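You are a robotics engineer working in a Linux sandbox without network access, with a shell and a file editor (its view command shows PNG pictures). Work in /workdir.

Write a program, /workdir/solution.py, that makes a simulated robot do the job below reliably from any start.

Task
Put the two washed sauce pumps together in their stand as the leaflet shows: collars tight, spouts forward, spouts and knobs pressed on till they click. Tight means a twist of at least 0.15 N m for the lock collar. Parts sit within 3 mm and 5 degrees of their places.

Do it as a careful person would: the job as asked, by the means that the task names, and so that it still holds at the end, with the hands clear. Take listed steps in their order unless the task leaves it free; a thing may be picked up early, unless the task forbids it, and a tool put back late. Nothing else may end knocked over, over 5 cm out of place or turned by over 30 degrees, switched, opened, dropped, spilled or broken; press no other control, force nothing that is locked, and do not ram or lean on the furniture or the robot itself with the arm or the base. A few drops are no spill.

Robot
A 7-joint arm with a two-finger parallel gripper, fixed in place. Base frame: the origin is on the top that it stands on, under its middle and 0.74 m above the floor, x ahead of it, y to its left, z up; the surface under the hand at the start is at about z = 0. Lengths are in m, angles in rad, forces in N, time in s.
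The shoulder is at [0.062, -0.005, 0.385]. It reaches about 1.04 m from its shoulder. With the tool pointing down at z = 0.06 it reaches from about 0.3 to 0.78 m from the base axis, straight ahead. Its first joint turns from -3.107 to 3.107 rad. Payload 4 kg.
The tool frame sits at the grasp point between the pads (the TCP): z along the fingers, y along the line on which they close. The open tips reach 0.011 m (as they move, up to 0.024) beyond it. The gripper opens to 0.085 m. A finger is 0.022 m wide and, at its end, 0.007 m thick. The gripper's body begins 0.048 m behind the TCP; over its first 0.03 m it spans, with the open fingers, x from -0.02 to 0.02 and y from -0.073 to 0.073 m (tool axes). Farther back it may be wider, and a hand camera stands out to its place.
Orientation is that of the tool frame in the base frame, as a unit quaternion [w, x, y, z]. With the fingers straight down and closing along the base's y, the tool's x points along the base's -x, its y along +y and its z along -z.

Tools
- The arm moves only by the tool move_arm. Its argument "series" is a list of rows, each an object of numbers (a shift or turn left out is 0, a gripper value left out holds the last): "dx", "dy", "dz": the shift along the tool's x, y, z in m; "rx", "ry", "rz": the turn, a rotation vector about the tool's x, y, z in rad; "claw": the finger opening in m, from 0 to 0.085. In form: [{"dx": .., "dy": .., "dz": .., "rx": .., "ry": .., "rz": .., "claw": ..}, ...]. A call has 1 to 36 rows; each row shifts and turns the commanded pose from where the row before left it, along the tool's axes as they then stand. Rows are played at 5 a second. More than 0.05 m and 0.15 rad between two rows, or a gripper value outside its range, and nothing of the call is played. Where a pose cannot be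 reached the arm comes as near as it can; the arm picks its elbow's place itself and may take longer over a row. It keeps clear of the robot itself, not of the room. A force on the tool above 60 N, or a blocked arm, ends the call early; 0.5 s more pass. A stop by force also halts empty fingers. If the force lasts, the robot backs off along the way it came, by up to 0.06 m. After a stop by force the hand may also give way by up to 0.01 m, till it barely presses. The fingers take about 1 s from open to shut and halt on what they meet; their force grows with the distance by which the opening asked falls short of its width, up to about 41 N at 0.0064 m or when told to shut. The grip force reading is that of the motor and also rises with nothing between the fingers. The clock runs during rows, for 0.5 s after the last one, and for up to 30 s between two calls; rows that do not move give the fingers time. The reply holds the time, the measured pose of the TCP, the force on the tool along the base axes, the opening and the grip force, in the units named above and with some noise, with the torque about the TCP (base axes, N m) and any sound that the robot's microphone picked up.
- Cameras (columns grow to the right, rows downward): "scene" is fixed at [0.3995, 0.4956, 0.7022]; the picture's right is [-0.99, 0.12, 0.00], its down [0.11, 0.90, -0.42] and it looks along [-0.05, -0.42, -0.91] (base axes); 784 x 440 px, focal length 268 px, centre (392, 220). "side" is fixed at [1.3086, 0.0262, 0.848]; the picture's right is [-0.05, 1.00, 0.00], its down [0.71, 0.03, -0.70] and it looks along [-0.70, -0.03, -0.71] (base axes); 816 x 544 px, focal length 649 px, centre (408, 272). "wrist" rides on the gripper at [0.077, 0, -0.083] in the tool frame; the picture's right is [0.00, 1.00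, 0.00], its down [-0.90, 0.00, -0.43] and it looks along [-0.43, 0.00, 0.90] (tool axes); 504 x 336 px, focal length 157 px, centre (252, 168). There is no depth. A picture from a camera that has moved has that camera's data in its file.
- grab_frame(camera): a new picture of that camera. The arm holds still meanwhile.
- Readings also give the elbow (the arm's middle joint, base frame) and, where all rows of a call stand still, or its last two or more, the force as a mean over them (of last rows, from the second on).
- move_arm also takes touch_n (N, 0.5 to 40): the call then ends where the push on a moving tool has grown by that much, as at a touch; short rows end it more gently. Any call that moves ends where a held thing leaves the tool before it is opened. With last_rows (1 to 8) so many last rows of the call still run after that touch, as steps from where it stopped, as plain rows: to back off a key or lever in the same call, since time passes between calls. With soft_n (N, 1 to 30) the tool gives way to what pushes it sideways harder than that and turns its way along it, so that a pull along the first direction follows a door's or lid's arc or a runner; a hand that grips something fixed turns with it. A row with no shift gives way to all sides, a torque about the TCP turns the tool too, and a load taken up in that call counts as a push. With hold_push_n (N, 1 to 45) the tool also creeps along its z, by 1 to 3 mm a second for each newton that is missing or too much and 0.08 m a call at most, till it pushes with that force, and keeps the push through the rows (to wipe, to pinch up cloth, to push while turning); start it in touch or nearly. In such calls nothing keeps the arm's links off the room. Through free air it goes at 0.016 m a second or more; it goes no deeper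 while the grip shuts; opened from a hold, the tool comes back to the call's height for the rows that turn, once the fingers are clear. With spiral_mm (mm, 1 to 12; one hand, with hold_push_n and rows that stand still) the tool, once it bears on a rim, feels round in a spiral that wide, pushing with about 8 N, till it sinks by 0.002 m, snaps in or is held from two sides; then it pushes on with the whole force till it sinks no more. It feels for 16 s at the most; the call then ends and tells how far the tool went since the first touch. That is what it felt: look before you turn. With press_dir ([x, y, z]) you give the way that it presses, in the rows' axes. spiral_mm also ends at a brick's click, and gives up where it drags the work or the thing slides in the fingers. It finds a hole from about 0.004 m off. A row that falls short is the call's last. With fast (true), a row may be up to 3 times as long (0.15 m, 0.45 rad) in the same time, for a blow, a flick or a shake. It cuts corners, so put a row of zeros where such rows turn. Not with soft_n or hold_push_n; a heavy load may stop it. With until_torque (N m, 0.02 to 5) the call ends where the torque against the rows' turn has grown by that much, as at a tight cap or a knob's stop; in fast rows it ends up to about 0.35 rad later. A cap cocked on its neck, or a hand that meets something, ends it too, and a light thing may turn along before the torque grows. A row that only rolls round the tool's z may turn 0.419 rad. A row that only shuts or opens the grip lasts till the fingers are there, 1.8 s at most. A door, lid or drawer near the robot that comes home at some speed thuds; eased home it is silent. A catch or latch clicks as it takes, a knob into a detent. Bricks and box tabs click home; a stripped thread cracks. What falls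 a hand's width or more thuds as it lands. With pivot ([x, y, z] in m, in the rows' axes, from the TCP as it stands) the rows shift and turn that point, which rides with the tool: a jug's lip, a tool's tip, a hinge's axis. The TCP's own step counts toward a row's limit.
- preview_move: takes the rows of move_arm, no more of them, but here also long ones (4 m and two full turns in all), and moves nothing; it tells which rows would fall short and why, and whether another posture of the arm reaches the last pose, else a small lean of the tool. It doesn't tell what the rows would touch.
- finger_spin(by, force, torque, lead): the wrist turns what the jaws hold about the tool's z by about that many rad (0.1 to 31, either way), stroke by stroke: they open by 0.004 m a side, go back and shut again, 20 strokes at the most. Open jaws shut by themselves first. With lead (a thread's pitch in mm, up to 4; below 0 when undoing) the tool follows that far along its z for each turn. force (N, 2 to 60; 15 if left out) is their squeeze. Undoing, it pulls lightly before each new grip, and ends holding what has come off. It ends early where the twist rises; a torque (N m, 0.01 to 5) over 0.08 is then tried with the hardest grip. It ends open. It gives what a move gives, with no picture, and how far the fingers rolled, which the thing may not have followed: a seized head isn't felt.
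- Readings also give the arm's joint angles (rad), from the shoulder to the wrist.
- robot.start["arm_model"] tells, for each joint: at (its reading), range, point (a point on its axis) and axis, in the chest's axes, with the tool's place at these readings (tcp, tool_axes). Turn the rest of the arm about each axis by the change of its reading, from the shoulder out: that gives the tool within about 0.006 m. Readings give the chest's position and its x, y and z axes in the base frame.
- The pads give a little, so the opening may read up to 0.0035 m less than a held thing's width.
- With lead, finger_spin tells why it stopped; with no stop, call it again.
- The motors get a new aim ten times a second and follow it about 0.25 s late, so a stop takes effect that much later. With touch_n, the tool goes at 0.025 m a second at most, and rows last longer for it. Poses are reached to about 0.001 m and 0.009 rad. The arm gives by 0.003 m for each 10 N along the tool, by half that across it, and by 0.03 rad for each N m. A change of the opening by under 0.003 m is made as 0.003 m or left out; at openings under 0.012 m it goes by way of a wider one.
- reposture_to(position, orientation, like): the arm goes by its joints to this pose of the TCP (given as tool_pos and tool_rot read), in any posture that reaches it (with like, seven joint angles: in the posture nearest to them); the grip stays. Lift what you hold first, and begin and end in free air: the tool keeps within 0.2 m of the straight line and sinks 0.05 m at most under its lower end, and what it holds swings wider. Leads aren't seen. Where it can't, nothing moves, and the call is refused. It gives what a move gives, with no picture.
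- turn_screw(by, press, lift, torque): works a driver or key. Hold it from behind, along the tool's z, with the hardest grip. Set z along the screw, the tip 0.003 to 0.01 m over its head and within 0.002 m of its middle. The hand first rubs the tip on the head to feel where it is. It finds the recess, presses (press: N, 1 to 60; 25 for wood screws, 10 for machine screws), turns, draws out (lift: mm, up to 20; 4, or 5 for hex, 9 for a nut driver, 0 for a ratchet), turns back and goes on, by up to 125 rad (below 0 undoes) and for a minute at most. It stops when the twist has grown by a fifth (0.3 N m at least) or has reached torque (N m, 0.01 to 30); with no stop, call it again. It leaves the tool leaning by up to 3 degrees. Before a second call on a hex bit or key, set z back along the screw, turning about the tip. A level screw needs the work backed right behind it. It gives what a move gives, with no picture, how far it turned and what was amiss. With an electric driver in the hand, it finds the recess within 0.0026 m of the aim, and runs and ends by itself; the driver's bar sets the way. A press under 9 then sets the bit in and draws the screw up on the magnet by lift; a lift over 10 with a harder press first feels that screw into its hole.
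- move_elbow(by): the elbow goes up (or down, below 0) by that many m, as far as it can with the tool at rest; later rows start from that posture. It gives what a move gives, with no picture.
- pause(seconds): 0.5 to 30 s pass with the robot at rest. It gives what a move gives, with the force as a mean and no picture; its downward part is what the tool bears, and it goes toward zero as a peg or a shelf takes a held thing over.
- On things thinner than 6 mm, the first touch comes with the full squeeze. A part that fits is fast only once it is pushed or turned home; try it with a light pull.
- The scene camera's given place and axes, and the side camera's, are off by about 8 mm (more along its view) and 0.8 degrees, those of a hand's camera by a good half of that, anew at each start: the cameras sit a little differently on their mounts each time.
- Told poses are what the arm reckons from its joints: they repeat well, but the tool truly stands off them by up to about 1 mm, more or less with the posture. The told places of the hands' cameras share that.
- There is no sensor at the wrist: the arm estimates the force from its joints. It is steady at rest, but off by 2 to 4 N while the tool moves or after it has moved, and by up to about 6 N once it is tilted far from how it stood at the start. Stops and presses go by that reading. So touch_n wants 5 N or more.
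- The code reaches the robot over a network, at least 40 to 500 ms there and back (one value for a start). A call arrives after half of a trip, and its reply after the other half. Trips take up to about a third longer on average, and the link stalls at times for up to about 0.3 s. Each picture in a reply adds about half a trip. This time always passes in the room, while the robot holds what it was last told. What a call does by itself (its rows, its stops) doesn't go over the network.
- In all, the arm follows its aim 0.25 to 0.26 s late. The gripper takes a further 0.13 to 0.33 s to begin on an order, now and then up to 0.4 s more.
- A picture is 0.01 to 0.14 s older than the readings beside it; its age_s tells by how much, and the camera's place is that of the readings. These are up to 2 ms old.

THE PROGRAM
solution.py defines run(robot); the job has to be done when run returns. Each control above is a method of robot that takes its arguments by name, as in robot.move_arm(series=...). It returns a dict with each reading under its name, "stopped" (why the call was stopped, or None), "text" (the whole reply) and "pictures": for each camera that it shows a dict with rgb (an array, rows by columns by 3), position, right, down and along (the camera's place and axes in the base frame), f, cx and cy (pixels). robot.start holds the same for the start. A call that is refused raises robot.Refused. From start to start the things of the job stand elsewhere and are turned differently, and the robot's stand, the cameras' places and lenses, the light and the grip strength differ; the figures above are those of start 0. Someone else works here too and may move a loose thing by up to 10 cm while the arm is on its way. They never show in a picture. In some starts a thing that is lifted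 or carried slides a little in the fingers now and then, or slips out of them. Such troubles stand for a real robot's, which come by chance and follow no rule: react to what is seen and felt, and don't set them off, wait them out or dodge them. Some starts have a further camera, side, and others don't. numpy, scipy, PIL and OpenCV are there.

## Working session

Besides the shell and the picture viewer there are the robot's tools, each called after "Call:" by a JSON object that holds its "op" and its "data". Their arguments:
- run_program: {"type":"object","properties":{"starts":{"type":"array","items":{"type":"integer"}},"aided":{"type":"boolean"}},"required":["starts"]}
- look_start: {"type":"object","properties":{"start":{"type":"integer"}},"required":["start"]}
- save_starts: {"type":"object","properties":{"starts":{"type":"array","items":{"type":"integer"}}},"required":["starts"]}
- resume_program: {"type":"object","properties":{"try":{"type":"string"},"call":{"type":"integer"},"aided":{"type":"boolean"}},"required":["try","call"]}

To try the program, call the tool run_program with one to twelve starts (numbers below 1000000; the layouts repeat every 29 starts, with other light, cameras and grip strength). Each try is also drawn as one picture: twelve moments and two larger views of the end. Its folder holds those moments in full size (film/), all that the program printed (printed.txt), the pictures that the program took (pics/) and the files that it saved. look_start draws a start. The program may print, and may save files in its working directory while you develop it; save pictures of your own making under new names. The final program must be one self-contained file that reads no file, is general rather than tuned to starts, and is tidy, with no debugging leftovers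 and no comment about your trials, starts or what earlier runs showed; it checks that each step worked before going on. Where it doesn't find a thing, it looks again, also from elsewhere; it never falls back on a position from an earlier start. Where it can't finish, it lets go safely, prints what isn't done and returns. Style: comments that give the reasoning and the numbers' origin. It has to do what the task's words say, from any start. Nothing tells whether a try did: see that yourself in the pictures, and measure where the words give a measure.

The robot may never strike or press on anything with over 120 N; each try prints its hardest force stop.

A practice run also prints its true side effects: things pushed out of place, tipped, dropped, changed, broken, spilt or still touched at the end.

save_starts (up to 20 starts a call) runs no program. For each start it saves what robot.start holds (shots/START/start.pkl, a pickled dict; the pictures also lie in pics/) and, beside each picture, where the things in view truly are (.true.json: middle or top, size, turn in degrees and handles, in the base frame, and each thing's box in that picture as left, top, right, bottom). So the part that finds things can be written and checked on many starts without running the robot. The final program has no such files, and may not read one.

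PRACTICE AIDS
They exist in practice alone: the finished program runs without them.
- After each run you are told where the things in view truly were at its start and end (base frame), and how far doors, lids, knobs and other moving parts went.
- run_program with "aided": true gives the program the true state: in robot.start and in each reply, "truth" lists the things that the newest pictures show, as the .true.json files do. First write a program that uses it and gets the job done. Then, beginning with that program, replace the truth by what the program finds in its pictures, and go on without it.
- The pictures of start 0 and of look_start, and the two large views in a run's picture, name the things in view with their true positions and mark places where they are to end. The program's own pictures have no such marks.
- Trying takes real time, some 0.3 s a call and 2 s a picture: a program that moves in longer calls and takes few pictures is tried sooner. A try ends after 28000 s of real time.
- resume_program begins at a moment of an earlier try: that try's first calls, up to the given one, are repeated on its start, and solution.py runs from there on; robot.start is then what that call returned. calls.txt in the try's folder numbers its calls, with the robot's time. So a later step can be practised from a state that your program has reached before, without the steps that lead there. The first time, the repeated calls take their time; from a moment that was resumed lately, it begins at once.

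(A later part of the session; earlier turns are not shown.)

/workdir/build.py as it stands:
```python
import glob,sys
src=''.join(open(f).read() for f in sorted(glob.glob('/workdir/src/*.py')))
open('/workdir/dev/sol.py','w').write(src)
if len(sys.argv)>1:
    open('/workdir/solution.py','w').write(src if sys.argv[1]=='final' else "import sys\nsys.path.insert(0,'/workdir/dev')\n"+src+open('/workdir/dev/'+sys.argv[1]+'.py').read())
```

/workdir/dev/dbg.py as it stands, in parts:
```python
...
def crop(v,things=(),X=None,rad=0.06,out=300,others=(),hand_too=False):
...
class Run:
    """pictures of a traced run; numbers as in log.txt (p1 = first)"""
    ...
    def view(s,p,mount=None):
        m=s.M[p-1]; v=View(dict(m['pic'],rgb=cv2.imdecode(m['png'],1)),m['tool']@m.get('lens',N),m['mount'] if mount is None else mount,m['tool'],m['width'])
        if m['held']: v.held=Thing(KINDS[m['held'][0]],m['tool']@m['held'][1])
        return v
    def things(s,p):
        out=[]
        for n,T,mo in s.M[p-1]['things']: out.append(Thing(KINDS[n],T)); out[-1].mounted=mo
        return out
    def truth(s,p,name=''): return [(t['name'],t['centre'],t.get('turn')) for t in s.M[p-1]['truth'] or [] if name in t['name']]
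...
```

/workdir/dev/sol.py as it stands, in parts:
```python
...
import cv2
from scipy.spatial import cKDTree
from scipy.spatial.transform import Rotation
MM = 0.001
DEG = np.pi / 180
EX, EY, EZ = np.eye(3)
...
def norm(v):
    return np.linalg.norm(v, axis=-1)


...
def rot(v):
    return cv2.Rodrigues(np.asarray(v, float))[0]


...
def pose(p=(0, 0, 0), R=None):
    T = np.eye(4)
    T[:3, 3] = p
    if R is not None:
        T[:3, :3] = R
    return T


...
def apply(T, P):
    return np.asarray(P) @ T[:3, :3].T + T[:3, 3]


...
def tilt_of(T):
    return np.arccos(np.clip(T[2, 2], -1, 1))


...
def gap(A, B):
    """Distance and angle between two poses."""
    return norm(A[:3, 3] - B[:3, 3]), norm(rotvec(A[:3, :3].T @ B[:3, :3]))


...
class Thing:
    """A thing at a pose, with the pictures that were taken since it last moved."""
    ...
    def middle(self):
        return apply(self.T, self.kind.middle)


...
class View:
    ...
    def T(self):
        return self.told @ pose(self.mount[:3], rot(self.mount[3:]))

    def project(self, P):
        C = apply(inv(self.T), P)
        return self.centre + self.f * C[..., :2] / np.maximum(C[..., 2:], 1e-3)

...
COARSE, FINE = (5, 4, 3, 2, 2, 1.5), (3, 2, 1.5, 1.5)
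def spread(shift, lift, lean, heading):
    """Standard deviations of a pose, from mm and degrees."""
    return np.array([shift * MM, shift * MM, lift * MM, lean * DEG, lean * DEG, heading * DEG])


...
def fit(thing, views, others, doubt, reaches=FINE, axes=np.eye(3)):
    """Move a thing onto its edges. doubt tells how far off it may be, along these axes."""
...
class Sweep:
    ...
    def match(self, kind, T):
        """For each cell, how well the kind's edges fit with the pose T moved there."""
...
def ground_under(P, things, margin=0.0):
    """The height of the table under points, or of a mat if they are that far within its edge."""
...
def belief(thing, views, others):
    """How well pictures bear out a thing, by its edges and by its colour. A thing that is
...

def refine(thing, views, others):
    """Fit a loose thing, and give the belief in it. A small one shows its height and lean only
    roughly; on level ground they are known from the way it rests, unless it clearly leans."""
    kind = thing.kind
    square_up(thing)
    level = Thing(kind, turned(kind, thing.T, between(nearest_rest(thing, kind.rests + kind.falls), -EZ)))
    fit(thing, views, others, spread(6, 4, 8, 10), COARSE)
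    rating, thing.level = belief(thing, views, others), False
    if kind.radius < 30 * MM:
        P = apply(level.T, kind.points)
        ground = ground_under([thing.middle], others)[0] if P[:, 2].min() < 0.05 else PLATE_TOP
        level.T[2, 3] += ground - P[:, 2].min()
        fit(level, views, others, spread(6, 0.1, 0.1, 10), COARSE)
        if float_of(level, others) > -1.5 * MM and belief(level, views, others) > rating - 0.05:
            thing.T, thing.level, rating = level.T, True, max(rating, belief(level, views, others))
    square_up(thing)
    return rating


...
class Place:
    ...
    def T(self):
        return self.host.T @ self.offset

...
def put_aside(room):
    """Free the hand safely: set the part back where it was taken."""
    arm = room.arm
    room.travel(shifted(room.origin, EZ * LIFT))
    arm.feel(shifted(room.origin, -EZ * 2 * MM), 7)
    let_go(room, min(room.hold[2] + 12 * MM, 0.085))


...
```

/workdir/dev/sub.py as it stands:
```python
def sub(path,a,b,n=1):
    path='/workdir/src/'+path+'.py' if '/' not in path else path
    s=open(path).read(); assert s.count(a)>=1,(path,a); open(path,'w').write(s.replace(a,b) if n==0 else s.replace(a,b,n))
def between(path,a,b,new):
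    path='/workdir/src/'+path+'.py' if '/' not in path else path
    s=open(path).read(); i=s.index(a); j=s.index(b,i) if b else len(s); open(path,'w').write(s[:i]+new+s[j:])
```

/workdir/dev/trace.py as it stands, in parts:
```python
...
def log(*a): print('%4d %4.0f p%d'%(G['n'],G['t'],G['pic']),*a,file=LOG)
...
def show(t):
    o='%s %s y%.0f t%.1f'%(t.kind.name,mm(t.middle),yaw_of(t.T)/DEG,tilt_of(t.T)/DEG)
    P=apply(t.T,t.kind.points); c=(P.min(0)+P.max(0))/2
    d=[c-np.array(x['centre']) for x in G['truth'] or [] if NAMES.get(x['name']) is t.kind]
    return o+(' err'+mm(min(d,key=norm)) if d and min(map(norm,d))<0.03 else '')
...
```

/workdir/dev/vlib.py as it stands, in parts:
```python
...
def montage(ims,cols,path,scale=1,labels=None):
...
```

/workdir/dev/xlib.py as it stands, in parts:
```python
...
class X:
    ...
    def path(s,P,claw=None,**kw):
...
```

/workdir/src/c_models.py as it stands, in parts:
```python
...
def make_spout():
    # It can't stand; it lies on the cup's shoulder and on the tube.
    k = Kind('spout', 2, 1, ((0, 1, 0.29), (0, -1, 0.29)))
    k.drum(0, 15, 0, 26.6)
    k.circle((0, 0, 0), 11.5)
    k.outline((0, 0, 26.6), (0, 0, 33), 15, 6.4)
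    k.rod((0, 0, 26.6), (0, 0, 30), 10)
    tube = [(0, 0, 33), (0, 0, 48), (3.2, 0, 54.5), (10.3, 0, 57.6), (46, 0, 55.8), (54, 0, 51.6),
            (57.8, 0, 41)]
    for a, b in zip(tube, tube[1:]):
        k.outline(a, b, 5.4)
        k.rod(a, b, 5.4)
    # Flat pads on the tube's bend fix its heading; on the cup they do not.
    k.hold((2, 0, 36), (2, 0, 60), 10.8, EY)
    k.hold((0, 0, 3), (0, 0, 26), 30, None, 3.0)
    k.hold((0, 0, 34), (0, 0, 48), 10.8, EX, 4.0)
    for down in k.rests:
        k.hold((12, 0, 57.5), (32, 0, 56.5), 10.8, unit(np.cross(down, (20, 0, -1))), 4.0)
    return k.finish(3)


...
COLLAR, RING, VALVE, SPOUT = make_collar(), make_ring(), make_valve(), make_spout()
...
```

```bash
cd /workdir/dev; python3 - <<'EOF'
from dbg import *
ims=[];lab=[]
for run,ps,at in (('024',(145,146),146),('024',(149,),150),('024',(155,156),156),('026_start124',(147,148),148),('026_start124',(152,153),153),('026_start124',(156,),157),('026_start121',(145,146),146)):
    R=Run(run); T=R.things(at)
    for p in ps:
        v=R.view(p); sp=min([t for t in T if t.kind is SPOUT],key=lambda t:norm(t.middle-v.tool[:3,3]))
        ims.append(crop(v,[],sp.middle,0.05,330,T)); lab.append('%s p%d'%(run[-3:],p))
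montage(ims,4,'/tmp/a.png',labels=lab)
EOF
```

```text
(no output)
```

View /tmp/a.png

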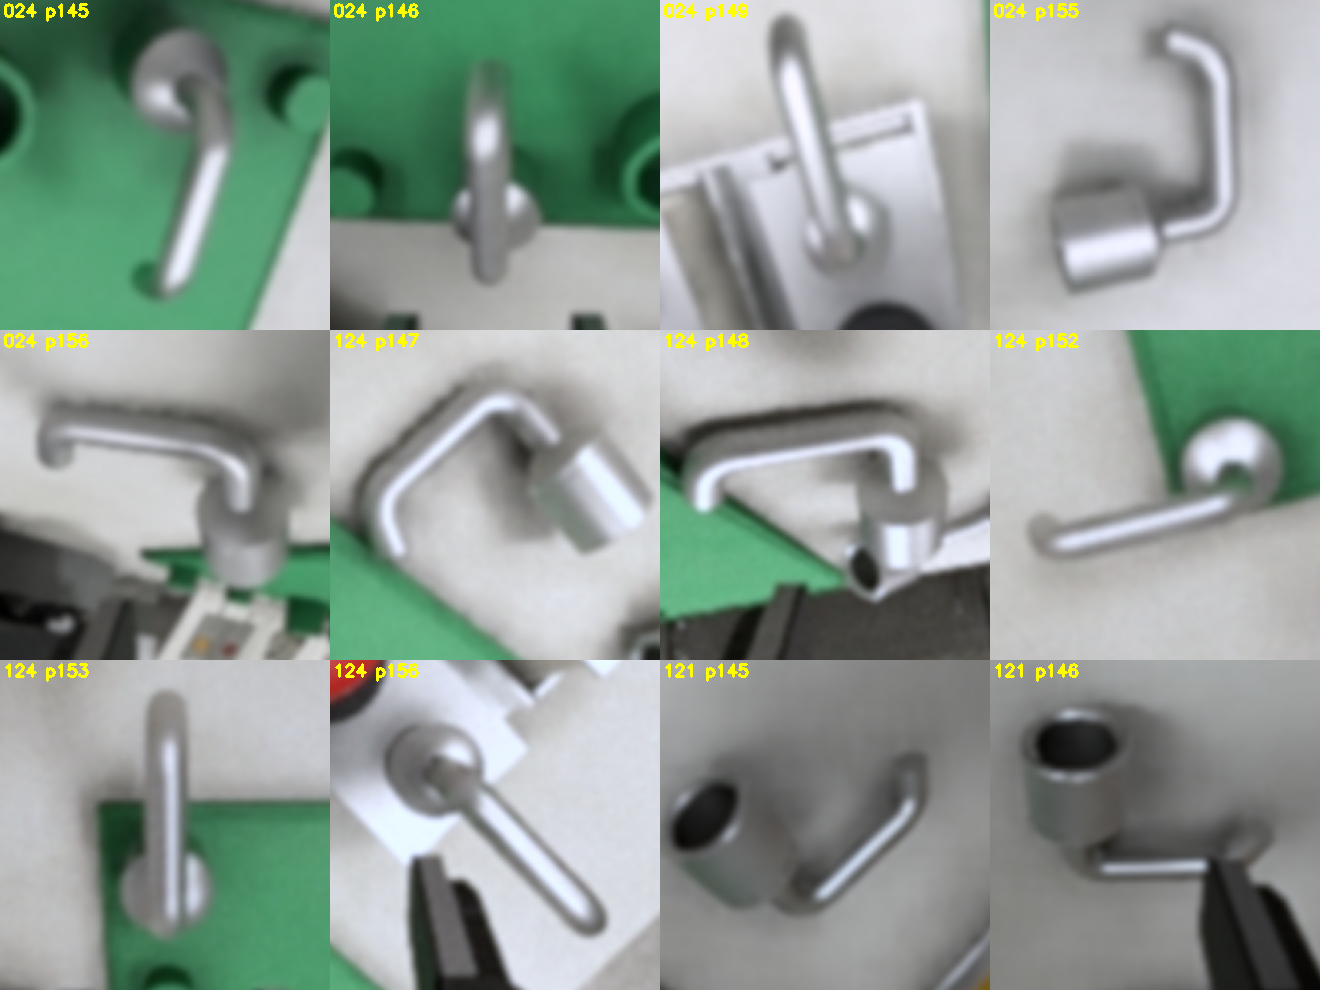

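```bash
cd /workdir
python3 - <<'EOF'
import sys; sys.path.insert(0,'/workdir/dev')
from sub import *
sub('/workdir/dev/trace.py',"    P=apply(t.T,t.kind.points); c=(P.min(0)+P.max(0))/2\n","    c=t.middle\n")
sub('a_base','from scipy.spatial import cKDTree','from scipy.optimize import linprog\nfrom scipy.spatial import cKDTree')
sub('g_find','def refine(thing, views, others):','''def lay_down(thing, others):
    """Let a thing sink and tip, in small steps, until it rests on the table and the mats."""
    for _ in range(5):
        P, centre = apply(thing.T, thing.kind.points), apply(thing.T, thing.kind.weight)
        rates = np.c_[np.ones(len(P)), np.cross(P - centre, EZ)[:, :2]]
        rise, *tip = linprog((1, 0, 0), -rates, P[:, 2] - ground_under(P, others, 2 * MM),
                             bounds=[(None, None)] + [(-5 * DEG, 5 * DEG)] * 2).x
        thing.T = pose(centre + rise * EZ, rot((*tip, 0))) @ pose(-centre) @ thing.T
        if norm(tip) < DEG:
            return


def refine(thing, views, others):''')
sub('c_models','''    # Flat pads on the tube's bend''','''    k.weight = np.array([16, 0, 43]) * MM
    # Flat pads on the tube's bend''')
EOF
python3 build.py trace; cd dev; cat > t22.py <<'EOF'
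from dbg import *
import re,time
def sightings(kindname='spout',runs=('020','021_start3','024','026_start124','026_start121')):
    out=[]
    for run in runs:
        R=Run(run)
        for l in open(R.dir+'/log.txt'):
            m=re.match(r' *\d+ +\d+ p(\d+) +(seen %s|!! inspect the %s)'%(kindname,kindname),l)
            if m and not (run=='026_start121' and int(m[1])>186):
                p=int(m[1]); T=R.things(p); V=[R.view(p-1),R.view(p)]
                sp=min([t for t in T if t.kind.name==kindname],key=lambda t:norm(V[1].project(t.middle)-V[1].centre))
                tr=[np.array(t[1]) for q in (p,p-1) for t in R.truth(q,kindname) if norm(np.array(t[1])-sp.middle)<0.04]
                out.append(('%s p%d'%(run[-3:],p),V,sp,[t for t in T if t is not sp],tr[0] if tr else None))
    return out
if __name__=='__main__':
  ims=[];lab=[]
  for name,V,sp,others,tr in sightings():
    if tilt_of(sp.T)<1: print(name,'upright');continue
    a=Thing(SPOUT,sp.T); ra=refine(a,V,others); b=Thing(SPOUT,sp.T); t0=time.time()
    for _ in range(2): lay_down(b,others); fit(b,V,others,spread(6,0.1,0.1,10),COARSE)
    e=lambda t:np.round((t.middle-tr)*1000,1) if tr is not None else ''
    print(name,'free %.2f'%ra,e(a),np.round(a.T[2,:3],2),'laid %.2f'%belief(b,V,others),e(b),np.round(b.T[2,:3],2),'%.2fs'%(time.time()-t0),'yaw diff %.1f'%(gap(a.T,b.T)[1]/DEG))
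    ims.append(crop(V[1],[b],b.middle,0.05,330,others)); lab.append(name)
  montage(ims[:12],4,'/tmp/a.png',labels=lab[:12])
EOF
python3 t22.py
```

```text
020 p117 upright
020 p123 free 0.55 [-0.4  0.1 -1.1] [ 0.01  0.95 -0.3 ] laid 0.55 [-0.7 -0.  -0.4] [-0.01  0.96 -0.29] 0.05s yaw diff 1.7
020 p128 upright
rt3 p142 upright
rt3 p148 free 0.42  [ 0.04  0.97 -0.23] laid 0.45  [-0.01  0.96 -0.29] 0.05s yaw diff 4.7
rt3 p153 upright
024 p105 upright
024 p145 upright
024 p155 free 0.35  [ 0.1   0.98 -0.18] laid 0.37  [-0.01  0.96 -0.29] 0.05s yaw diff 9.4
124 p147 free 0.47 [-0.7  1.3  2.6] [ 0.09  0.95 -0.3 ] laid 0.47 [-0.3  1.  -0.4] [-0.01  0.96 -0.29] 0.05s yaw diff 6.4
124 p152 upright
124 p158 free 0.39  [ 0.05  0.97 -0.24] laid 0.39  [-0.01  0.96 -0.29] 0.05s yaw diff 7.2
124 p164 free 0.39  [ 0.07  0.97 -0.24] laid 0.37  [-0.01  0.96 -0.29] 0.05s yaw diff 5.8
124 p170 free 0.41  [ 0.06  0.97 -0.24] laid 0.39  [-0.01  0.96 -0.29] 0.05s yaw diff 5.4
124 p175 free 0.33  [ 0.12  0.97 -0.23] laid 0.34  [-0.01  0.96 -0.29] 0.05s yaw diff 9.1
124 p181 free 0.44  [-0.11  0.94 -0.33] laid 0.37  [-0.01  0.96 -0.29] 0.05s yaw diff 7.1
121 p145 free 0.43 [-0.5 -0.   3.6] [ 0.01  0.97 -0.25] laid 0.45 [-0.1  0.3 -0.4] [-0.01  0.96 -0.29] 0.05s yaw diff 2.7
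121 p150 free 0.47 [-0.8  0.2 -1.3] [-0.08  0.95 -0.29] laid 0.47 [-2.  -1.1 -0.4] [-0.01  0.96 -0.29] 0.05s yaw diff 4.8
121 p155 upright
121 p161 upright
121 p183 free 0.45  [-0.01  0.95 -0.31] laid 0.45  [-0.01  0.96 -0.29] 0.05s yaw diff 1.9
```

View /tmp/a.png

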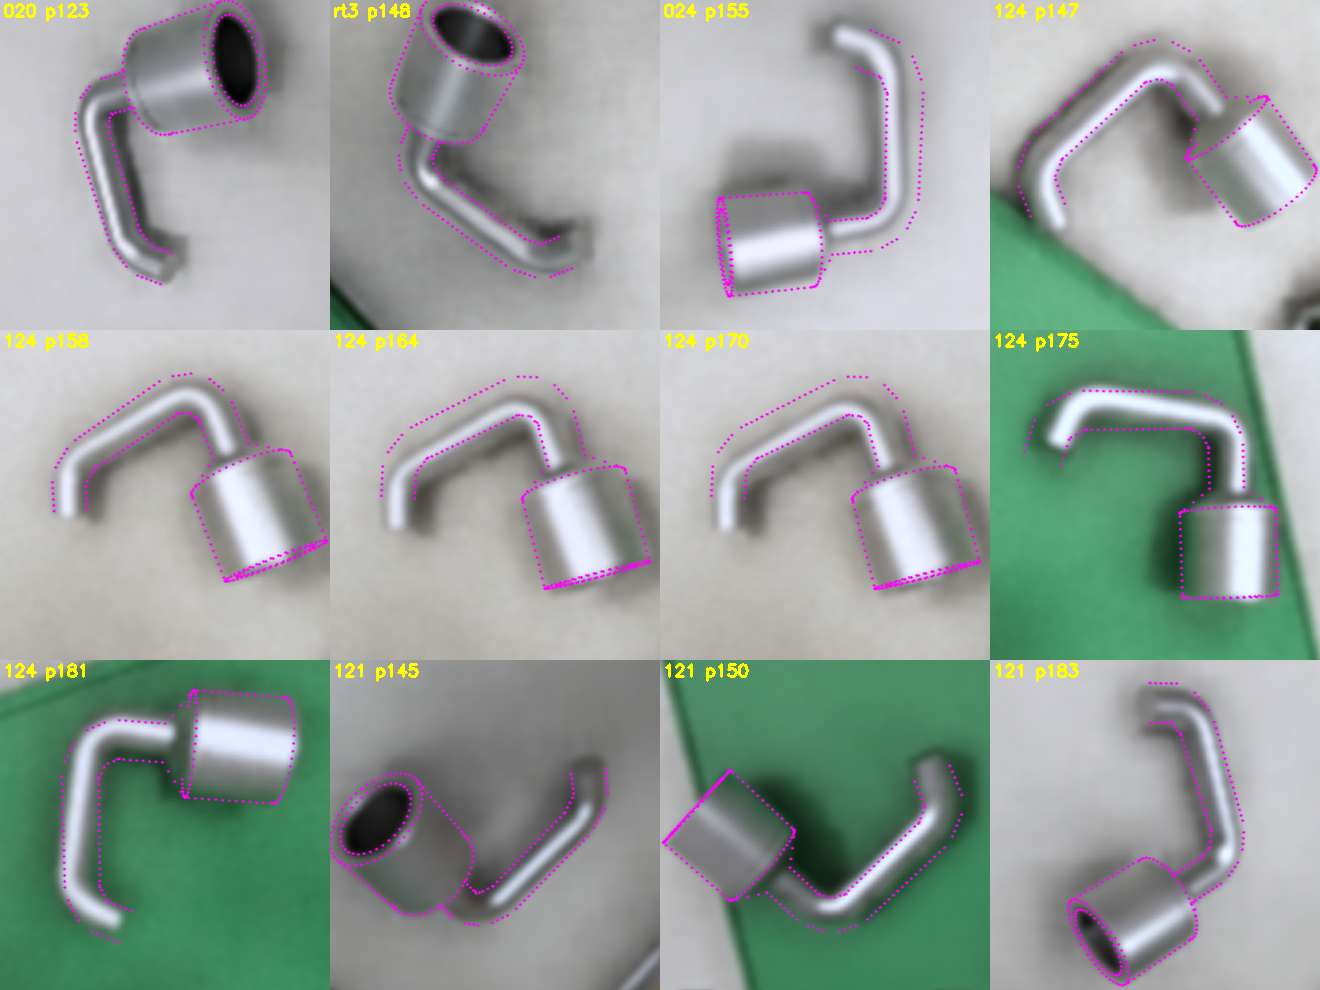

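```bash
cd /workdir && wc -l src/*.py && cat src/a_base.py src/b_shape.py src/c_models.py
```

```text
   100 src/a_base.py
   157 src/b_shape.py
   300 src/c_models.py
   306 src/d_vision.py
   206 src/e_arm.py
   205 src/f_room.py
   322 src/g_find.py
   103 src/h_survey.py
   312 src/i_grasp.py
   281 src/j_handle.py
   358 src/k_job.py
  2650 total
import contextlib
import copy
import dataclasses
import functools
import heapq
import itertools

import numpy as np
import cv2
from scipy.optimize import linprog
from scipy.spatial import cKDTree
from scipy.spatial.transform import Rotation

MM = 0.001
DEG = np.pi / 180
EX, EY, EZ = np.eye(3)


# ---------------------------------------------------------------------------
# Rigid motions. A pose is a 4 x 4 matrix, in metres.
# ---------------------------------------------------------------------------

def norm(v):
    return np.linalg.norm(v, axis=-1)


def unit(v):
    v = np.asarray(v, float)
    return v / np.maximum(norm(v), 1e-12)[..., None]


def rot(v):
    return cv2.Rodrigues(np.asarray(v, float))[0]


def rotvec(R):
    return Rotation.from_matrix(R).as_rotvec()


def pose(p=(0, 0, 0), R=None):
    T = np.eye(4)
    T[:3, 3] = p
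    if R is not None:
        T[:3, :3] = R
    return T


def turn(axis, angle):
    return pose(R=rot(np.asarray(axis) * angle))


def flat(x, y, z=0.0, yaw=0.0):
    """An upright pose."""
    return pose((x, y, z), rot(EZ * yaw))


def up(h):
    return pose((0, 0, h))


def inv(T):
    return pose(-T[:3, :3].T @ T[:3, 3], T[:3, :3].T)


def apply(T, P):
    return np.asarray(P) @ T[:3, :3].T + T[:3, 3]


def yaw_of(T):
    return np.arctan2(T[1, 0] - T[0, 1], T[0, 0] + T[1, 1])


def tilt_of(T):
    return np.arccos(np.clip(T[2, 2], -1, 1))


def wrap(a):
    return (a + np.pi) % (2 * np.pi) - np.pi


def between(a, b):
    """The shortest rotation that takes the direction a to b."""
    axis = np.cross(a, b)
    return rot(unit(axis) * np.arctan2(norm(axis), np.dot(a, b)))


def gap(A, B):
    """Distance and angle between two poses."""
    return norm(A[:3, 3] - B[:3, 3]), norm(rotvec(A[:3, :3].T @ B[:3, :3]))


def blend(A, B, s):
    step = rotvec(A[:3, :3].T @ B[:3, :3]) * s
    return pose(A[:3, 3] + s * (B[:3, 3] - A[:3, 3]), A[:3, :3] @ rot(step))


def across(axis):
    """Two unit vectors square to an axis and to each other."""
    u = unit(np.cross(axis, EX if abs(axis[0]) < 0.9 else EY))
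    return u, np.cross(axis, u)


# ---------------------------------------------------------------------------
# Shapes: the edges that a camera sees, and the solids that hide or block.
# ---------------------------------------------------------------------------

class Shape:
    """A rigid thing made of boxes and rods. It is described in mm and kept in m.

    An edge sample has a point, a tangent, and a shade: a direction in which the
    picture gets brighter across the edge, or zero where that can't be told.
    """

    def __init__(self, step=3.0):
        self.step = step
        self.fixed = np.zeros((0, 9))
        self.rounds = np.zeros((0, 9))
        self.boxes = np.zeros((0, 6))
        self.rods = np.zeros((0, 7))

    def _spread(self, length):
        n = max(2, round(length / self.step))
        return ((np.arange(n) + 0.5) / n)[:, None]

    def _add(self, P, T, shade):
        rows = np.hstack(np.broadcast_arrays(P * MM, T, np.asarray(shade, float)))
        self.fixed = np.vstack([self.fixed, rows])

    def line(self, a, b, shade=(0, 0, 0)):
        a, b = np.array(a, float), np.array(b, float)
        self._add(a + self._spread(norm(b - a)) * (b - a), unit(b - a), shade)

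    def frame(self, x0, x1, y0, y1, z, shade=0, corner=0):
        """A level rectangle; shade 1 is brighter outside, -1 brighter inside."""
        for x, side in ((x0, -1), (x1, 1)):
            self.line((x, y0 + corner, z), (x, y1 - corner, z), shade * side * EX)
        for y, side in ((y0, -1), (y1, 1)):
            self.line((x0 + corner, y, z), (x1 - corner, y, z), shade * side * EY)

    def circle(self, centre, r, shade=0):
        """A level circle; shade as for a frame."""
        a = 2 * np.pi * self._spread(max(2 * np.pi * r, 16 * self.step))
        out = np.cos(a) * EX + np.sin(a) * EY
        self._add(np.array(centre) + r * out, np.cross(EZ, out), shade * out)

    def outline(self, a, b, r, r2=None):
        """The two flanks of a rod or cone, which depend on the point of view."""
        a, b = np.array(a, float), np.array(b, float)
        s = self._spread(norm(b - a))
        r2 = r if r2 is None else r2
        rows = np.broadcast_arrays((a + s * (b - a)) * MM, unit(b - a))
        rest = np.broadcast_arrays((r + s * (r2 - r)) * MM, (r2 - r) / norm(b - a), 0.0)
        self.rounds = np.vstack([self.rounds, np.hstack([*rows, *rest])])

    def sphere(self, centre, r):
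        a = np.pi * (np.arange(12) + 0.5) / 12
        rows = [[*np.array(centre) * MM, 0, 0, 0, r * MM, t, 1] for t in a]
        self.rounds = np.vstack([self.rounds, rows])

    def box(self, x0, x1, y0, y1, z0, z1):
        self.boxes = np.vstack([self.boxes, np.array([x0, y0, z0, x1, y1, z1]) * MM])

    def rod(self, a, b, r):
        self.rods = np.vstack([self.rods, np.array([*a, *b, r]) * MM])

    def drum(self, x, r, z0, z1, ends=(True, True)):
        """An upright cylinder with its edges."""
        self.rod((x, 0, z0), (x, 0, z1), r)
        self.outline((x, 0, z0), (x, 0, z1), r)
        for z, seen in zip((z0, z1), ends):
            if seen:
                self.circle((x, 0, z), r)

    def edges(self, eye):
        """Points, tangents and shades of all edges for an eye in the shape's frame."""
        if not len(self.rounds):
            return self.fixed[:, :3], self.fixed[:, 3:6], self.fixed[:, 6:]
        C, A = self.rounds[:, :3], self.rounds[:, 3:6]
        r, slope, ball = self.rounds[:, 6], self.rounds[:, 7], self.rounds[:, 8] > 0
        sight = eye - C
        high = np.sum(sight * A, 1)
        toward = sight - high[:, None] * A
        far = np.maximum(norm(toward), 1e-6)
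        toward = toward / far[:, None]
        side = np.cross(A, toward)
        lean = np.where(ball, r / far, (r + slope * high) / far)
        if ball.any():
            u, v = across(toward[ball][0])
            side[ball] = np.outer(np.cos(slope[ball]), u) + np.outer(np.sin(slope[ball]), v)
        # An eye within the cone sees no flank; the samples then sink into the solid.
        r = np.where(np.abs(lean) < 1, r, 0)[:, None]
        lean = np.clip(lean, -1, 1)[:, None]
        P, T = [self.fixed[:, :3]], [self.fixed[:, 3:6]]
        for sign in (1, -1):
            out = lean * toward + sign * np.sqrt(1 - lean ** 2) * side
            P.append(C + r * out)
            T.append(np.where(ball[:, None], np.cross(toward, side), A + slope[:, None] * out))
        return np.vstack(P), np.vstack(T), np.vstack([self.fixed[:, 6:], np.zeros((2 * len(C), 3))])

    def hides(self, P, eye, grow=-0.3 * MM):
        """Whether a solid lies between each point and the eye (all in the shape's frame)."""
        D = eye - P
        hidden = np.zeros(len(P), bool)
        if len(self.boxes):
            rate = 1 / np.where(np.abs(D) < 1e-9, 1e-9, D)[:, None]
            t0 = (self.boxes[:, :3] - grow - P[:, None]) * rate
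            t1 = (self.boxes[:, 3:] + grow - P[:, None]) * rate
            enter = np.maximum(np.minimum(t0, t1).max(2), 0)
            hidden |= (enter < np.minimum(np.maximum(t0, t1).min(2), 1)).any(1)
        if len(self.rods):
            start, span = self.rods[:, :3], self.rods[:, 3:6] - self.rods[:, :3]
            axis, offset = unit(span), P[:, None] - start
            h, dh = np.sum(offset * axis, 2), D @ axis.T
            dh = np.where(np.abs(dh) < 1e-9, 1e-9, dh)
            a = np.maximum(np.sum(D * D, 1)[:, None] - dh * dh, 1e-12)
            b = np.sum(offset * D[:, None], 2) - h * dh
            c = np.sum(offset * offset, 2) - h * h - (self.rods[:, 6] + grow) ** 2
            root = np.sqrt(np.maximum(b * b - a * c, 0))
            t0, t1 = (-grow - h) / dh, (norm(span) + grow - h) / dh
            enter = np.maximum(np.maximum((-b - root) / a, np.minimum(t0, t1)), 0)
            hidden |= (enter < np.minimum(np.minimum((root - b) / a, np.maximum(t0, t1)), 1)).any(1)
        return hidden

    def distance(self, P):
        """Signed distance of points (in the shape's frame) from the solids."""
        d = np.full(len(P), np.inf)
        for box in self.boxes:
            q = np.maximum(box[:3] - P, P - box[3:])
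            d = np.minimum(d, norm(np.maximum(q, 0)) + np.minimum(q.max(1), 0))
        for rod in self.rods:
            span, offset = rod[3:6] - rod[:3], P - rod[:3]
            h = offset @ unit(span)
            wide = np.sqrt(np.maximum(np.sum(offset * offset, 1) - h * h, 0)) - rod[6]
            long = np.maximum(-h, h - norm(span))
            outside = np.hypot(np.maximum(wide, 0), np.maximum(long, 0))
            d = np.minimum(d, outside + np.minimum(np.maximum(wide, long), 0))
        return d

    def cloud(self, step):
        """Points on the faces of the solids, about step mm apart."""
        def ticks(a, b):
            return np.linspace(a, b, max(2, round((b - a) / (step * MM)) + 1))

        points = []
        for box in self.boxes:
            grid = np.stack(np.meshgrid(*map(ticks, box[:3], box[3:])), -1).reshape(-1, 3)
            points.append(grid[((grid == box[:3]) | (grid == box[3:])).any(1)])
        for rod in self.rods:
            start, span, r = rod[:3], rod[3:6] - rod[:3], rod[6]
            u, v = across(unit(span))
            hoops = [(h, r) for h in ticks(0, norm(span))]
            hoops += [(h, q) for h in (0, norm(span)) for q in ticks(0, r)[:-1]]
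            for h, q in hoops:
                a = np.linspace(0, 2 * np.pi, max(12, round(2 * np.pi * q / (step * MM))), False)
                points.append(start + h * unit(span) + q * (np.outer(np.cos(a), u)
                                                            + np.outer(np.sin(a), v)))
        return np.vstack(points)


# ---------------------------------------------------------------------------
# The things of the job. All sizes are in mm and were measured in close pictures.
# A part's frame has z up and x forward as it is mounted, and its foot at z = 0.
# ---------------------------------------------------------------------------

UPRIGHT, ON_SIDE, UPSIDE_DOWN = (0, 0, -1), (1, 0, 0), (0, 0, 1)
# Heights over the table: of a mat, and of the plate of a cover that sits on its jar.
MAT_TOP, PLATE_TOP = 8 * MM, 119.7 * MM


class Kind(Shape):
    """A shape with what is needed to find and to hold it.

    turns: how many turns about z look alike (0 for a round thing).
    rests: the directions, in its frame, that may point down when it lies loose.
    falls: further such directions, that come about only by a fall.
    twins: half turns (about these axes) after which it has much the same outline.
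    holds: where the pads may sit, as (from, to, width, closing way or None, cost):
           a line between two faces, or the axis of a round section.
    """

    def __init__(self, name, step, turns=1, rests=(UPRIGHT,), falls=(), twins=(), colour=None):
        super().__init__(step)
        self.name, self.turns, self.twins, self.colour = name, turns, twins, colour
        self.rests, self.falls = [unit(d) for d in rests], [unit(d) for d in falls]
        self.holds = []

    def hold(self, a, b, width, closing=None, cost=0.0):
        self.holds.append((np.array(a) * MM, np.array(b) * MM, width * MM, closing, cost))

    def finish(self, step=4):
        self.points = self.cloud(step)
        self.middle = (self.points.min(0) + self.points.max(0)) / 2
        self.radius = norm(self.points - self.middle).max()
        return self


def make_jar():
    k = Kind('jar', 4, 2, falls=(ON_SIDE, (0, 1, 0), UPSIDE_DOWN))
    k.frame(-53.7, 53.7, -28.7, 28.7, 108, shade=-1, corner=4)
    k.frame(-51, 51, -26, 26, 108, shade=1, corner=3)
    k.frame(-54, 54, -29, 29, 0, corner=4)
    k.box(-54, 54, -29, 29, 0, 3)
    for s in (-1, 1):
        k.box(*sorted((51 * s, 54 * s)), -29, 29, 0, 108)
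        k.box(-54, 54, *sorted((26 * s, 29 * s)), 0, 108)
        for y in (-29, 29):
            k.line((54 * s, y, 4), (54 * s, y, 104))
        k.hold((38 * s, 0, 84), (38 * s, 0, 108), 58, EY, 1.5)
        k.hold((52.5 * s, 0, 84), (52.5 * s, 0, 108), 3, EX, 3.0)
        k.hold((0, 27.5 * s, 84), (0, 27.5 * s, 108), 3, EY, 3.0)
    k.hold((0, 0, 84), (0, 0, 108), 58, EY)
    return k.finish()


def make_cover():
    # Toppled, it rests on an edge of its plate and on the foot of its cylinder or riser.
    k = Kind('cover', 4, 1, (UPRIGHT, (0, 1, -0.16), (0, -1, -0.16)),
             ((-1, 0, -0.25), (1, 0, -0.2), (0.16, 0, 1)), (EZ,))
    k.frame(-55.7, 55.7, -30.7, 30.7, 93.7)
    k.frame(-55.7, 55.7, -30.7, 30.7, 90.6)
    k.box(-55.7, 55.7, -30.7, 30.7, 90.6, 93.7)
    k.frame(-50, 50, -25, 25, 81)
    k.box(-50, 50, -25, 25, 81, 90.6)
    k.drum(-17, 16.5, 0, 81, (True, False))
    k.drum(32, 5.75, 2, 81, (False, False))
    k.box(0, 32, -5.5, 5.5, 2, 12)
    k.step = 2.5
    k.drum(-17, 16.2, 93.7, 110.2)
    k.circle((-17, 0, 110.2), 13.3)
    k.drum(32, 10.7, 93.7, 102.7)
    k.circle((32, 0, 102.7), 8)
    # The plate's edges fix its heading in the fingers; the round neck does not.
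    k.hold((-16, 0, 92), (6, 0, 92), 62, EY)
    k.hold((-17, 0, 94), (-17, 0, 110), 32.8, None, 1.5)
    k.hold((-17, 0, 50), (-17, 0, 76), 33, None, 3.0)
    # Lying in a tight spot, it can still be pinched across plate and lip, between neck and nipple.
    for s in (-1, 1):
        k.hold((10, 10 * s, 87.3), (10, 24 * s, 87.3), 12.7, EZ, 5.0)
    return k.finish()


def make_ball():
    k = Kind('ball', 2, 0, colour='blue')
    k.sphere((0, 0, 8.5), 8.5)
    # Three drums stand for the sphere, and keep within its outline.
    for r, h in ((8, 2.8), (6, 6), (3, 8)):
        k.rod((0, 0, 8.5 - h), (0, 0, 8.5 + h), r)
    k.hold((0, 0, 7), (0, 0, 10), 17)
    return k.finish(3)


def make_plunger():
    k = Kind('plunger', 2.5, 0, falls=(ON_SIDE,))
    k.drum(0, 12.25, 0, 5)
    k.rod((0, 0, 5), (0, 0, 57), 10)
    k.drum(0, 12.25, 57, 69)
    k.drum(0, 5.9, 69, 129, (False, True))
    k.drum(0, 3.75, 129, 137, (False, True))
    k.hold((0, 0, 104), (0, 0, 129), 12)
    k.hold((0, 0, 72), (0, 0, 94), 12, None, 1.0)
    return k.finish()


def make_collar():
    k = Kind('collar', 2.5, 0, falls=(ON_SIDE, UPSIDE_DOWN), twins=(EY,), colour='black')
    k.drum(0, 21.5, 0, 18)
    k.circle((0, 0, 18), 7.7)
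    k.circle((0, 0, 0), 17.5)
    k.hold((0, 0, 2), (0, 0, 18), 43)
    k.hold((-20, 0, 9), (20, 0, 9), 18, EZ, 2.0)
    return k.finish()


def make_ring():
    k = Kind('ring', 2, 0, (UPRIGHT, ON_SIDE))
    k.drum(0, 11.85, 0, 16)
    for z in (0, 16):
        k.circle((0, 0, z), 6.85, shade=1)
    k.hold((0, 0, 1), (0, 0, 16), 24)
    k.hold((-11, 0, 8), (11, 0, 8), 16, EZ, 2.0)
    return k.finish(3)


def make_knob(colour):
    k = Kind(colour + ' knob', 2.5, 0, falls=(UPSIDE_DOWN, (1, 0, -0.33)), colour=colour)
    k.drum(0, 14, 0, 12, (True, False))
    k.drum(0, 18, 12, 22)
    k.rod((0, 0, 22), (0, 0, 26), 13)
    k.hold((0, 0, 12), (0, 0, 23), 36)
    return k.finish()


def make_valve():
    k = Kind('valve', 1.5, 0, (UPRIGHT, ON_SIDE), twins=(EX,), colour='orange')
    k.drum(0, 6.95, 0, 16, (True, False))
    k.outline((0, 0, 16), (0, 0, 22), 6.95, 3.2)
    k.circle((0, 0, 22), 3.2)
    k.rod((0, 0, 16), (0, 0, 22), 3.2)
    k.hold((0, 0, 5), (0, 0, 16), 13.9)
    k.hold((-3, 0, 11), (3, 0, 11), 22, EZ, 2.0)
    return k.finish(3)


def make_spout():
    # It can't stand; it lies on the cup's shoulder and on the tube.
    k = Kind('spout', 2, 1, ((0, 1, 0.29), (0, -1, 0.29)))
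    k.drum(0, 15, 0, 26.6)
    k.circle((0, 0, 0), 11.5)
    k.outline((0, 0, 26.6), (0, 0, 33), 15, 6.4)
    k.rod((0, 0, 26.6), (0, 0, 30), 10)
    tube = [(0, 0, 33), (0, 0, 48), (3.2, 0, 54.5), (10.3, 0, 57.6), (46, 0, 55.8), (54, 0, 51.6),
            (57.8, 0, 41)]
    for a, b in zip(tube, tube[1:]):
        k.outline(a, b, 5.4)
        k.rod(a, b, 5.4)
    k.weight = np.array([16, 0, 43]) * MM
    # Flat pads on the tube's bend fix its heading; on the cup they do not.
    k.hold((2, 0, 36), (2, 0, 60), 10.8, EY)
    k.hold((0, 0, 3), (0, 0, 26), 30, None, 3.0)
    k.hold((0, 0, 34), (0, 0, 48), 10.8, EX, 4.0)
    for down in k.rests:
        k.hold((12, 0, 57.5), (32, 0, 56.5), 10.8, unit(np.cross(down, (20, 0, -1))), 4.0)
    return k.finish(3)


BAY_PITCH = 97.6


def make_stand():
    k = Kind('stand', 4, 2)
    k.box(-61, 61, -85, 85, 0, 8)
    for y in (-BAY_PITCH / 2, BAY_PITCH / 2):
        k.frame(-57.9, 57.9, y - 33.3, y + 33.3, 47.7, shade=1, corner=3)
        k.frame(-62.2, 62.2, y - 36.7, y + 36.7, 47.7, shade=-1, corner=3)
        for s in (-1, 1):
            k.box(*sorted((58 * s, 62 * s)), y - 36.5, y + 36.5, 8, 47.7)
            k.box(-62, 62, *sorted((y + 33.5 * s, y + 36.5 * s)), 8, 47.7)
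    return k.finish(5)


PLUNGER_HOLDERS = ((-105.5, -83), (-105.5, -23.5))
SPOUT_PEGS = ((-123.6, 34.2), (-123.6, 88.4))
MAT_HALF = np.array([149, 109]) * MM


def make_mat(name):
    k = Kind(name, 5, 1, colour='green')
    k.frame(-149.5, 149.5, -109.5, 109.5, 7.5, shade=1, corner=6)
    k.box(-149.5, 149.5, -109.5, 109.5, 0, 7.5)
    if name == 'jar mat':
        for y in (-55.5, 55.5):
            k.box(-111, -28, y - 21, y + 21, 8, 41)
    else:
        for x, y in PLUNGER_HOLDERS:
            k.rod((x, y, 8), (x, y, 35), 17)
        for x, y in SPOUT_PEGS:
            k.rod((x, y, 8), (x, y, 21), 10.6)
        for y in (-77, -25):
            k.rod((116, y, 8), (116, y, 11), 7.5)
    return k.finish(6)


def make_blue_mat():
    """The nearest thing of the job next door: a mat with eight jets and caps standing on it."""
    k = Kind('blue mat', 5, 1, colour='blue')
    k.frame(-124, 124, -62, 62, 6, shade=1, corner=3)
    k.box(-124, 124, -62, 62, 0, 6)
    for x, y in itertools.product((-93, -31, 31, 93), (-31, 31)):
        k.rod((x, y, 6), (x, y, 35), 14 if x == -93 else 11)
    return k.finish(6)


def make_surroundings():
    """What the hand keeps out of at both ends of the bench, in the stand's frame: the rest of
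    the job next door with its leaflet, and the trolley with its tumblers."""
    k = Kind('surroundings', 6)
    k.box(-320, -40, -900, -630, 0, 120)
    k.box(-520, -320, -900, -620, 0, 280)
    k.box(-500, 60, 620, 900, 0, 200)
    return k.finish(25)


def make_leaflet():
    """The board in its own plane: x goes down along it to its foot, z out of its print."""
    k = Kind('leaflet', 6)
    k.frame(-298, 0, -210, 210, 0)
    k.box(-298, 0, -210, 210, -4, 0)
    return k.finish(8)


def make_pedestal():
    """The robot's own foot, plate, column and camera post, in the base frame."""
    k = Kind('pedestal', 6)
    k.rod((0, 0, 0), (0, 0, 50), 142)
    k.box(-110, 125, -134, 221, 50, 92)
    k.rod((60, 0, 92), (60, 0, 440), 58)
    k.rod((-55, 190, 92), (-55, 190, 700), 45)
    return k.finish(12)


JAR, COVER, BALL, PLUNGER = make_jar(), make_cover(), make_ball(), make_plunger()
COLLAR, RING, VALVE, SPOUT = make_collar(), make_ring(), make_valve(), make_spout()
RED_KNOB, YELLOW_KNOB = make_knob('red'), make_knob('yellow')
STAND, LEAFLET, PEDESTAL = make_stand(), make_leaflet(), make_pedestal()
JAR_MAT, PARTS_MAT = make_mat('jar mat'), make_mat('parts mat')
BLUE_MAT, SURROUNDINGS = make_blue_mat(), make_surroundings()
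SEATS = {PLUNGER: PLUNGER_HOLDERS, SPOUT: SPOUT_PEGS}
# The parts of the set, those first that are the hardest to mistake.
KIT = {RED_KNOB: 1, YELLOW_KNOB: 1, BALL: 2, VALVE: 2, COVER: 2, JAR: 2, COLLAR: 2, PLUNGER: 2,
       SPOUT: 2, RING: 2}


def tip_reach(width):
    """How far the tips stand beyond the TCP: each finger swings on a link of 57.5 mm."""
    return np.sqrt((57.5 * MM) ** 2 - (width / 2 - 5.5 * MM) ** 2) - 33 * MM


def make_pads():
    """The edges of the wide open fingers' pads that the hand's camera sees, in the tool frame.
    A pad is a grey block with round corners, faced with 1.3 mm of black rubber."""
    k, tip = Kind('pads', 2), tip_reach(85 * MM) / MM
    for s in (-1, 1):
        face, block, back = 42.5 * s, 43.8 * s, 49.8 * s
        k.line((6, face, tip), (-6, face, tip), -s * EY)
        k.line((-11, face, tip - 6), (-11, face, tip - 35), -s * EY)
        k.line((10.1, block, tip - 2.1), (10.1, back - s, tip - 2.1), EZ)
        k.line((11, block, tip - 5), (11, block, tip - 35), s * EY)
        k.line((11, back, tip - 14), (11, back, tip - 35), -s * EY)
        k.line((11, block + s, tip - 37.3), (11, back - s, tip - 37.3), EZ)
    k.middle = np.zeros(3)
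    return k


PADS = make_pads()


@functools.lru_cache(maxsize=None)
def hand(width_mm):
    """The gripper and the wrist in the tool frame. All but the fingers has 3 mm to spare."""
    k, h, tip = Shape(), width_mm / 2, tip_reach(width_mm * MM) / MM
    for s in (-1, 1):
        k.box(-11, 11, *sorted((s * h, s * (h + 7))), tip - 38, tip)
        k.box(-11, 11, *sorted((s * (h + 6), s * (h + 13))), tip - 45, tip - 5)
        k.box(-16, 16, *sorted((s * (h + 10), s * (h + 25))), tip - 50, tip - 27)
        k.box(-20, 20, *sorted((s * (h + 4), s * (h + 39))), -70, tip - 36)
    wide = max(69, h + 37)
    k.box(-23, 23, -wide, wide, -98, -44)
    k.rod((0, 0, -92), (0, 0, -200), 47)
    k.rod((0, 0, -200), (0, 0, -360), 58)
    k.box(-61, -30, -25, 25, -122, -79)
    k.box(40, 81, -49, 49, -175, -129)
    # The camera's own housing comes last: it blocks, but it hides nothing from the camera.
    k.box(30, 101, -16, 16, -130, -79)
    k.corners = k.cloud(40)
    k.seen = Shape()
    k.seen.boxes = k.boxes[:9]
    return k
```

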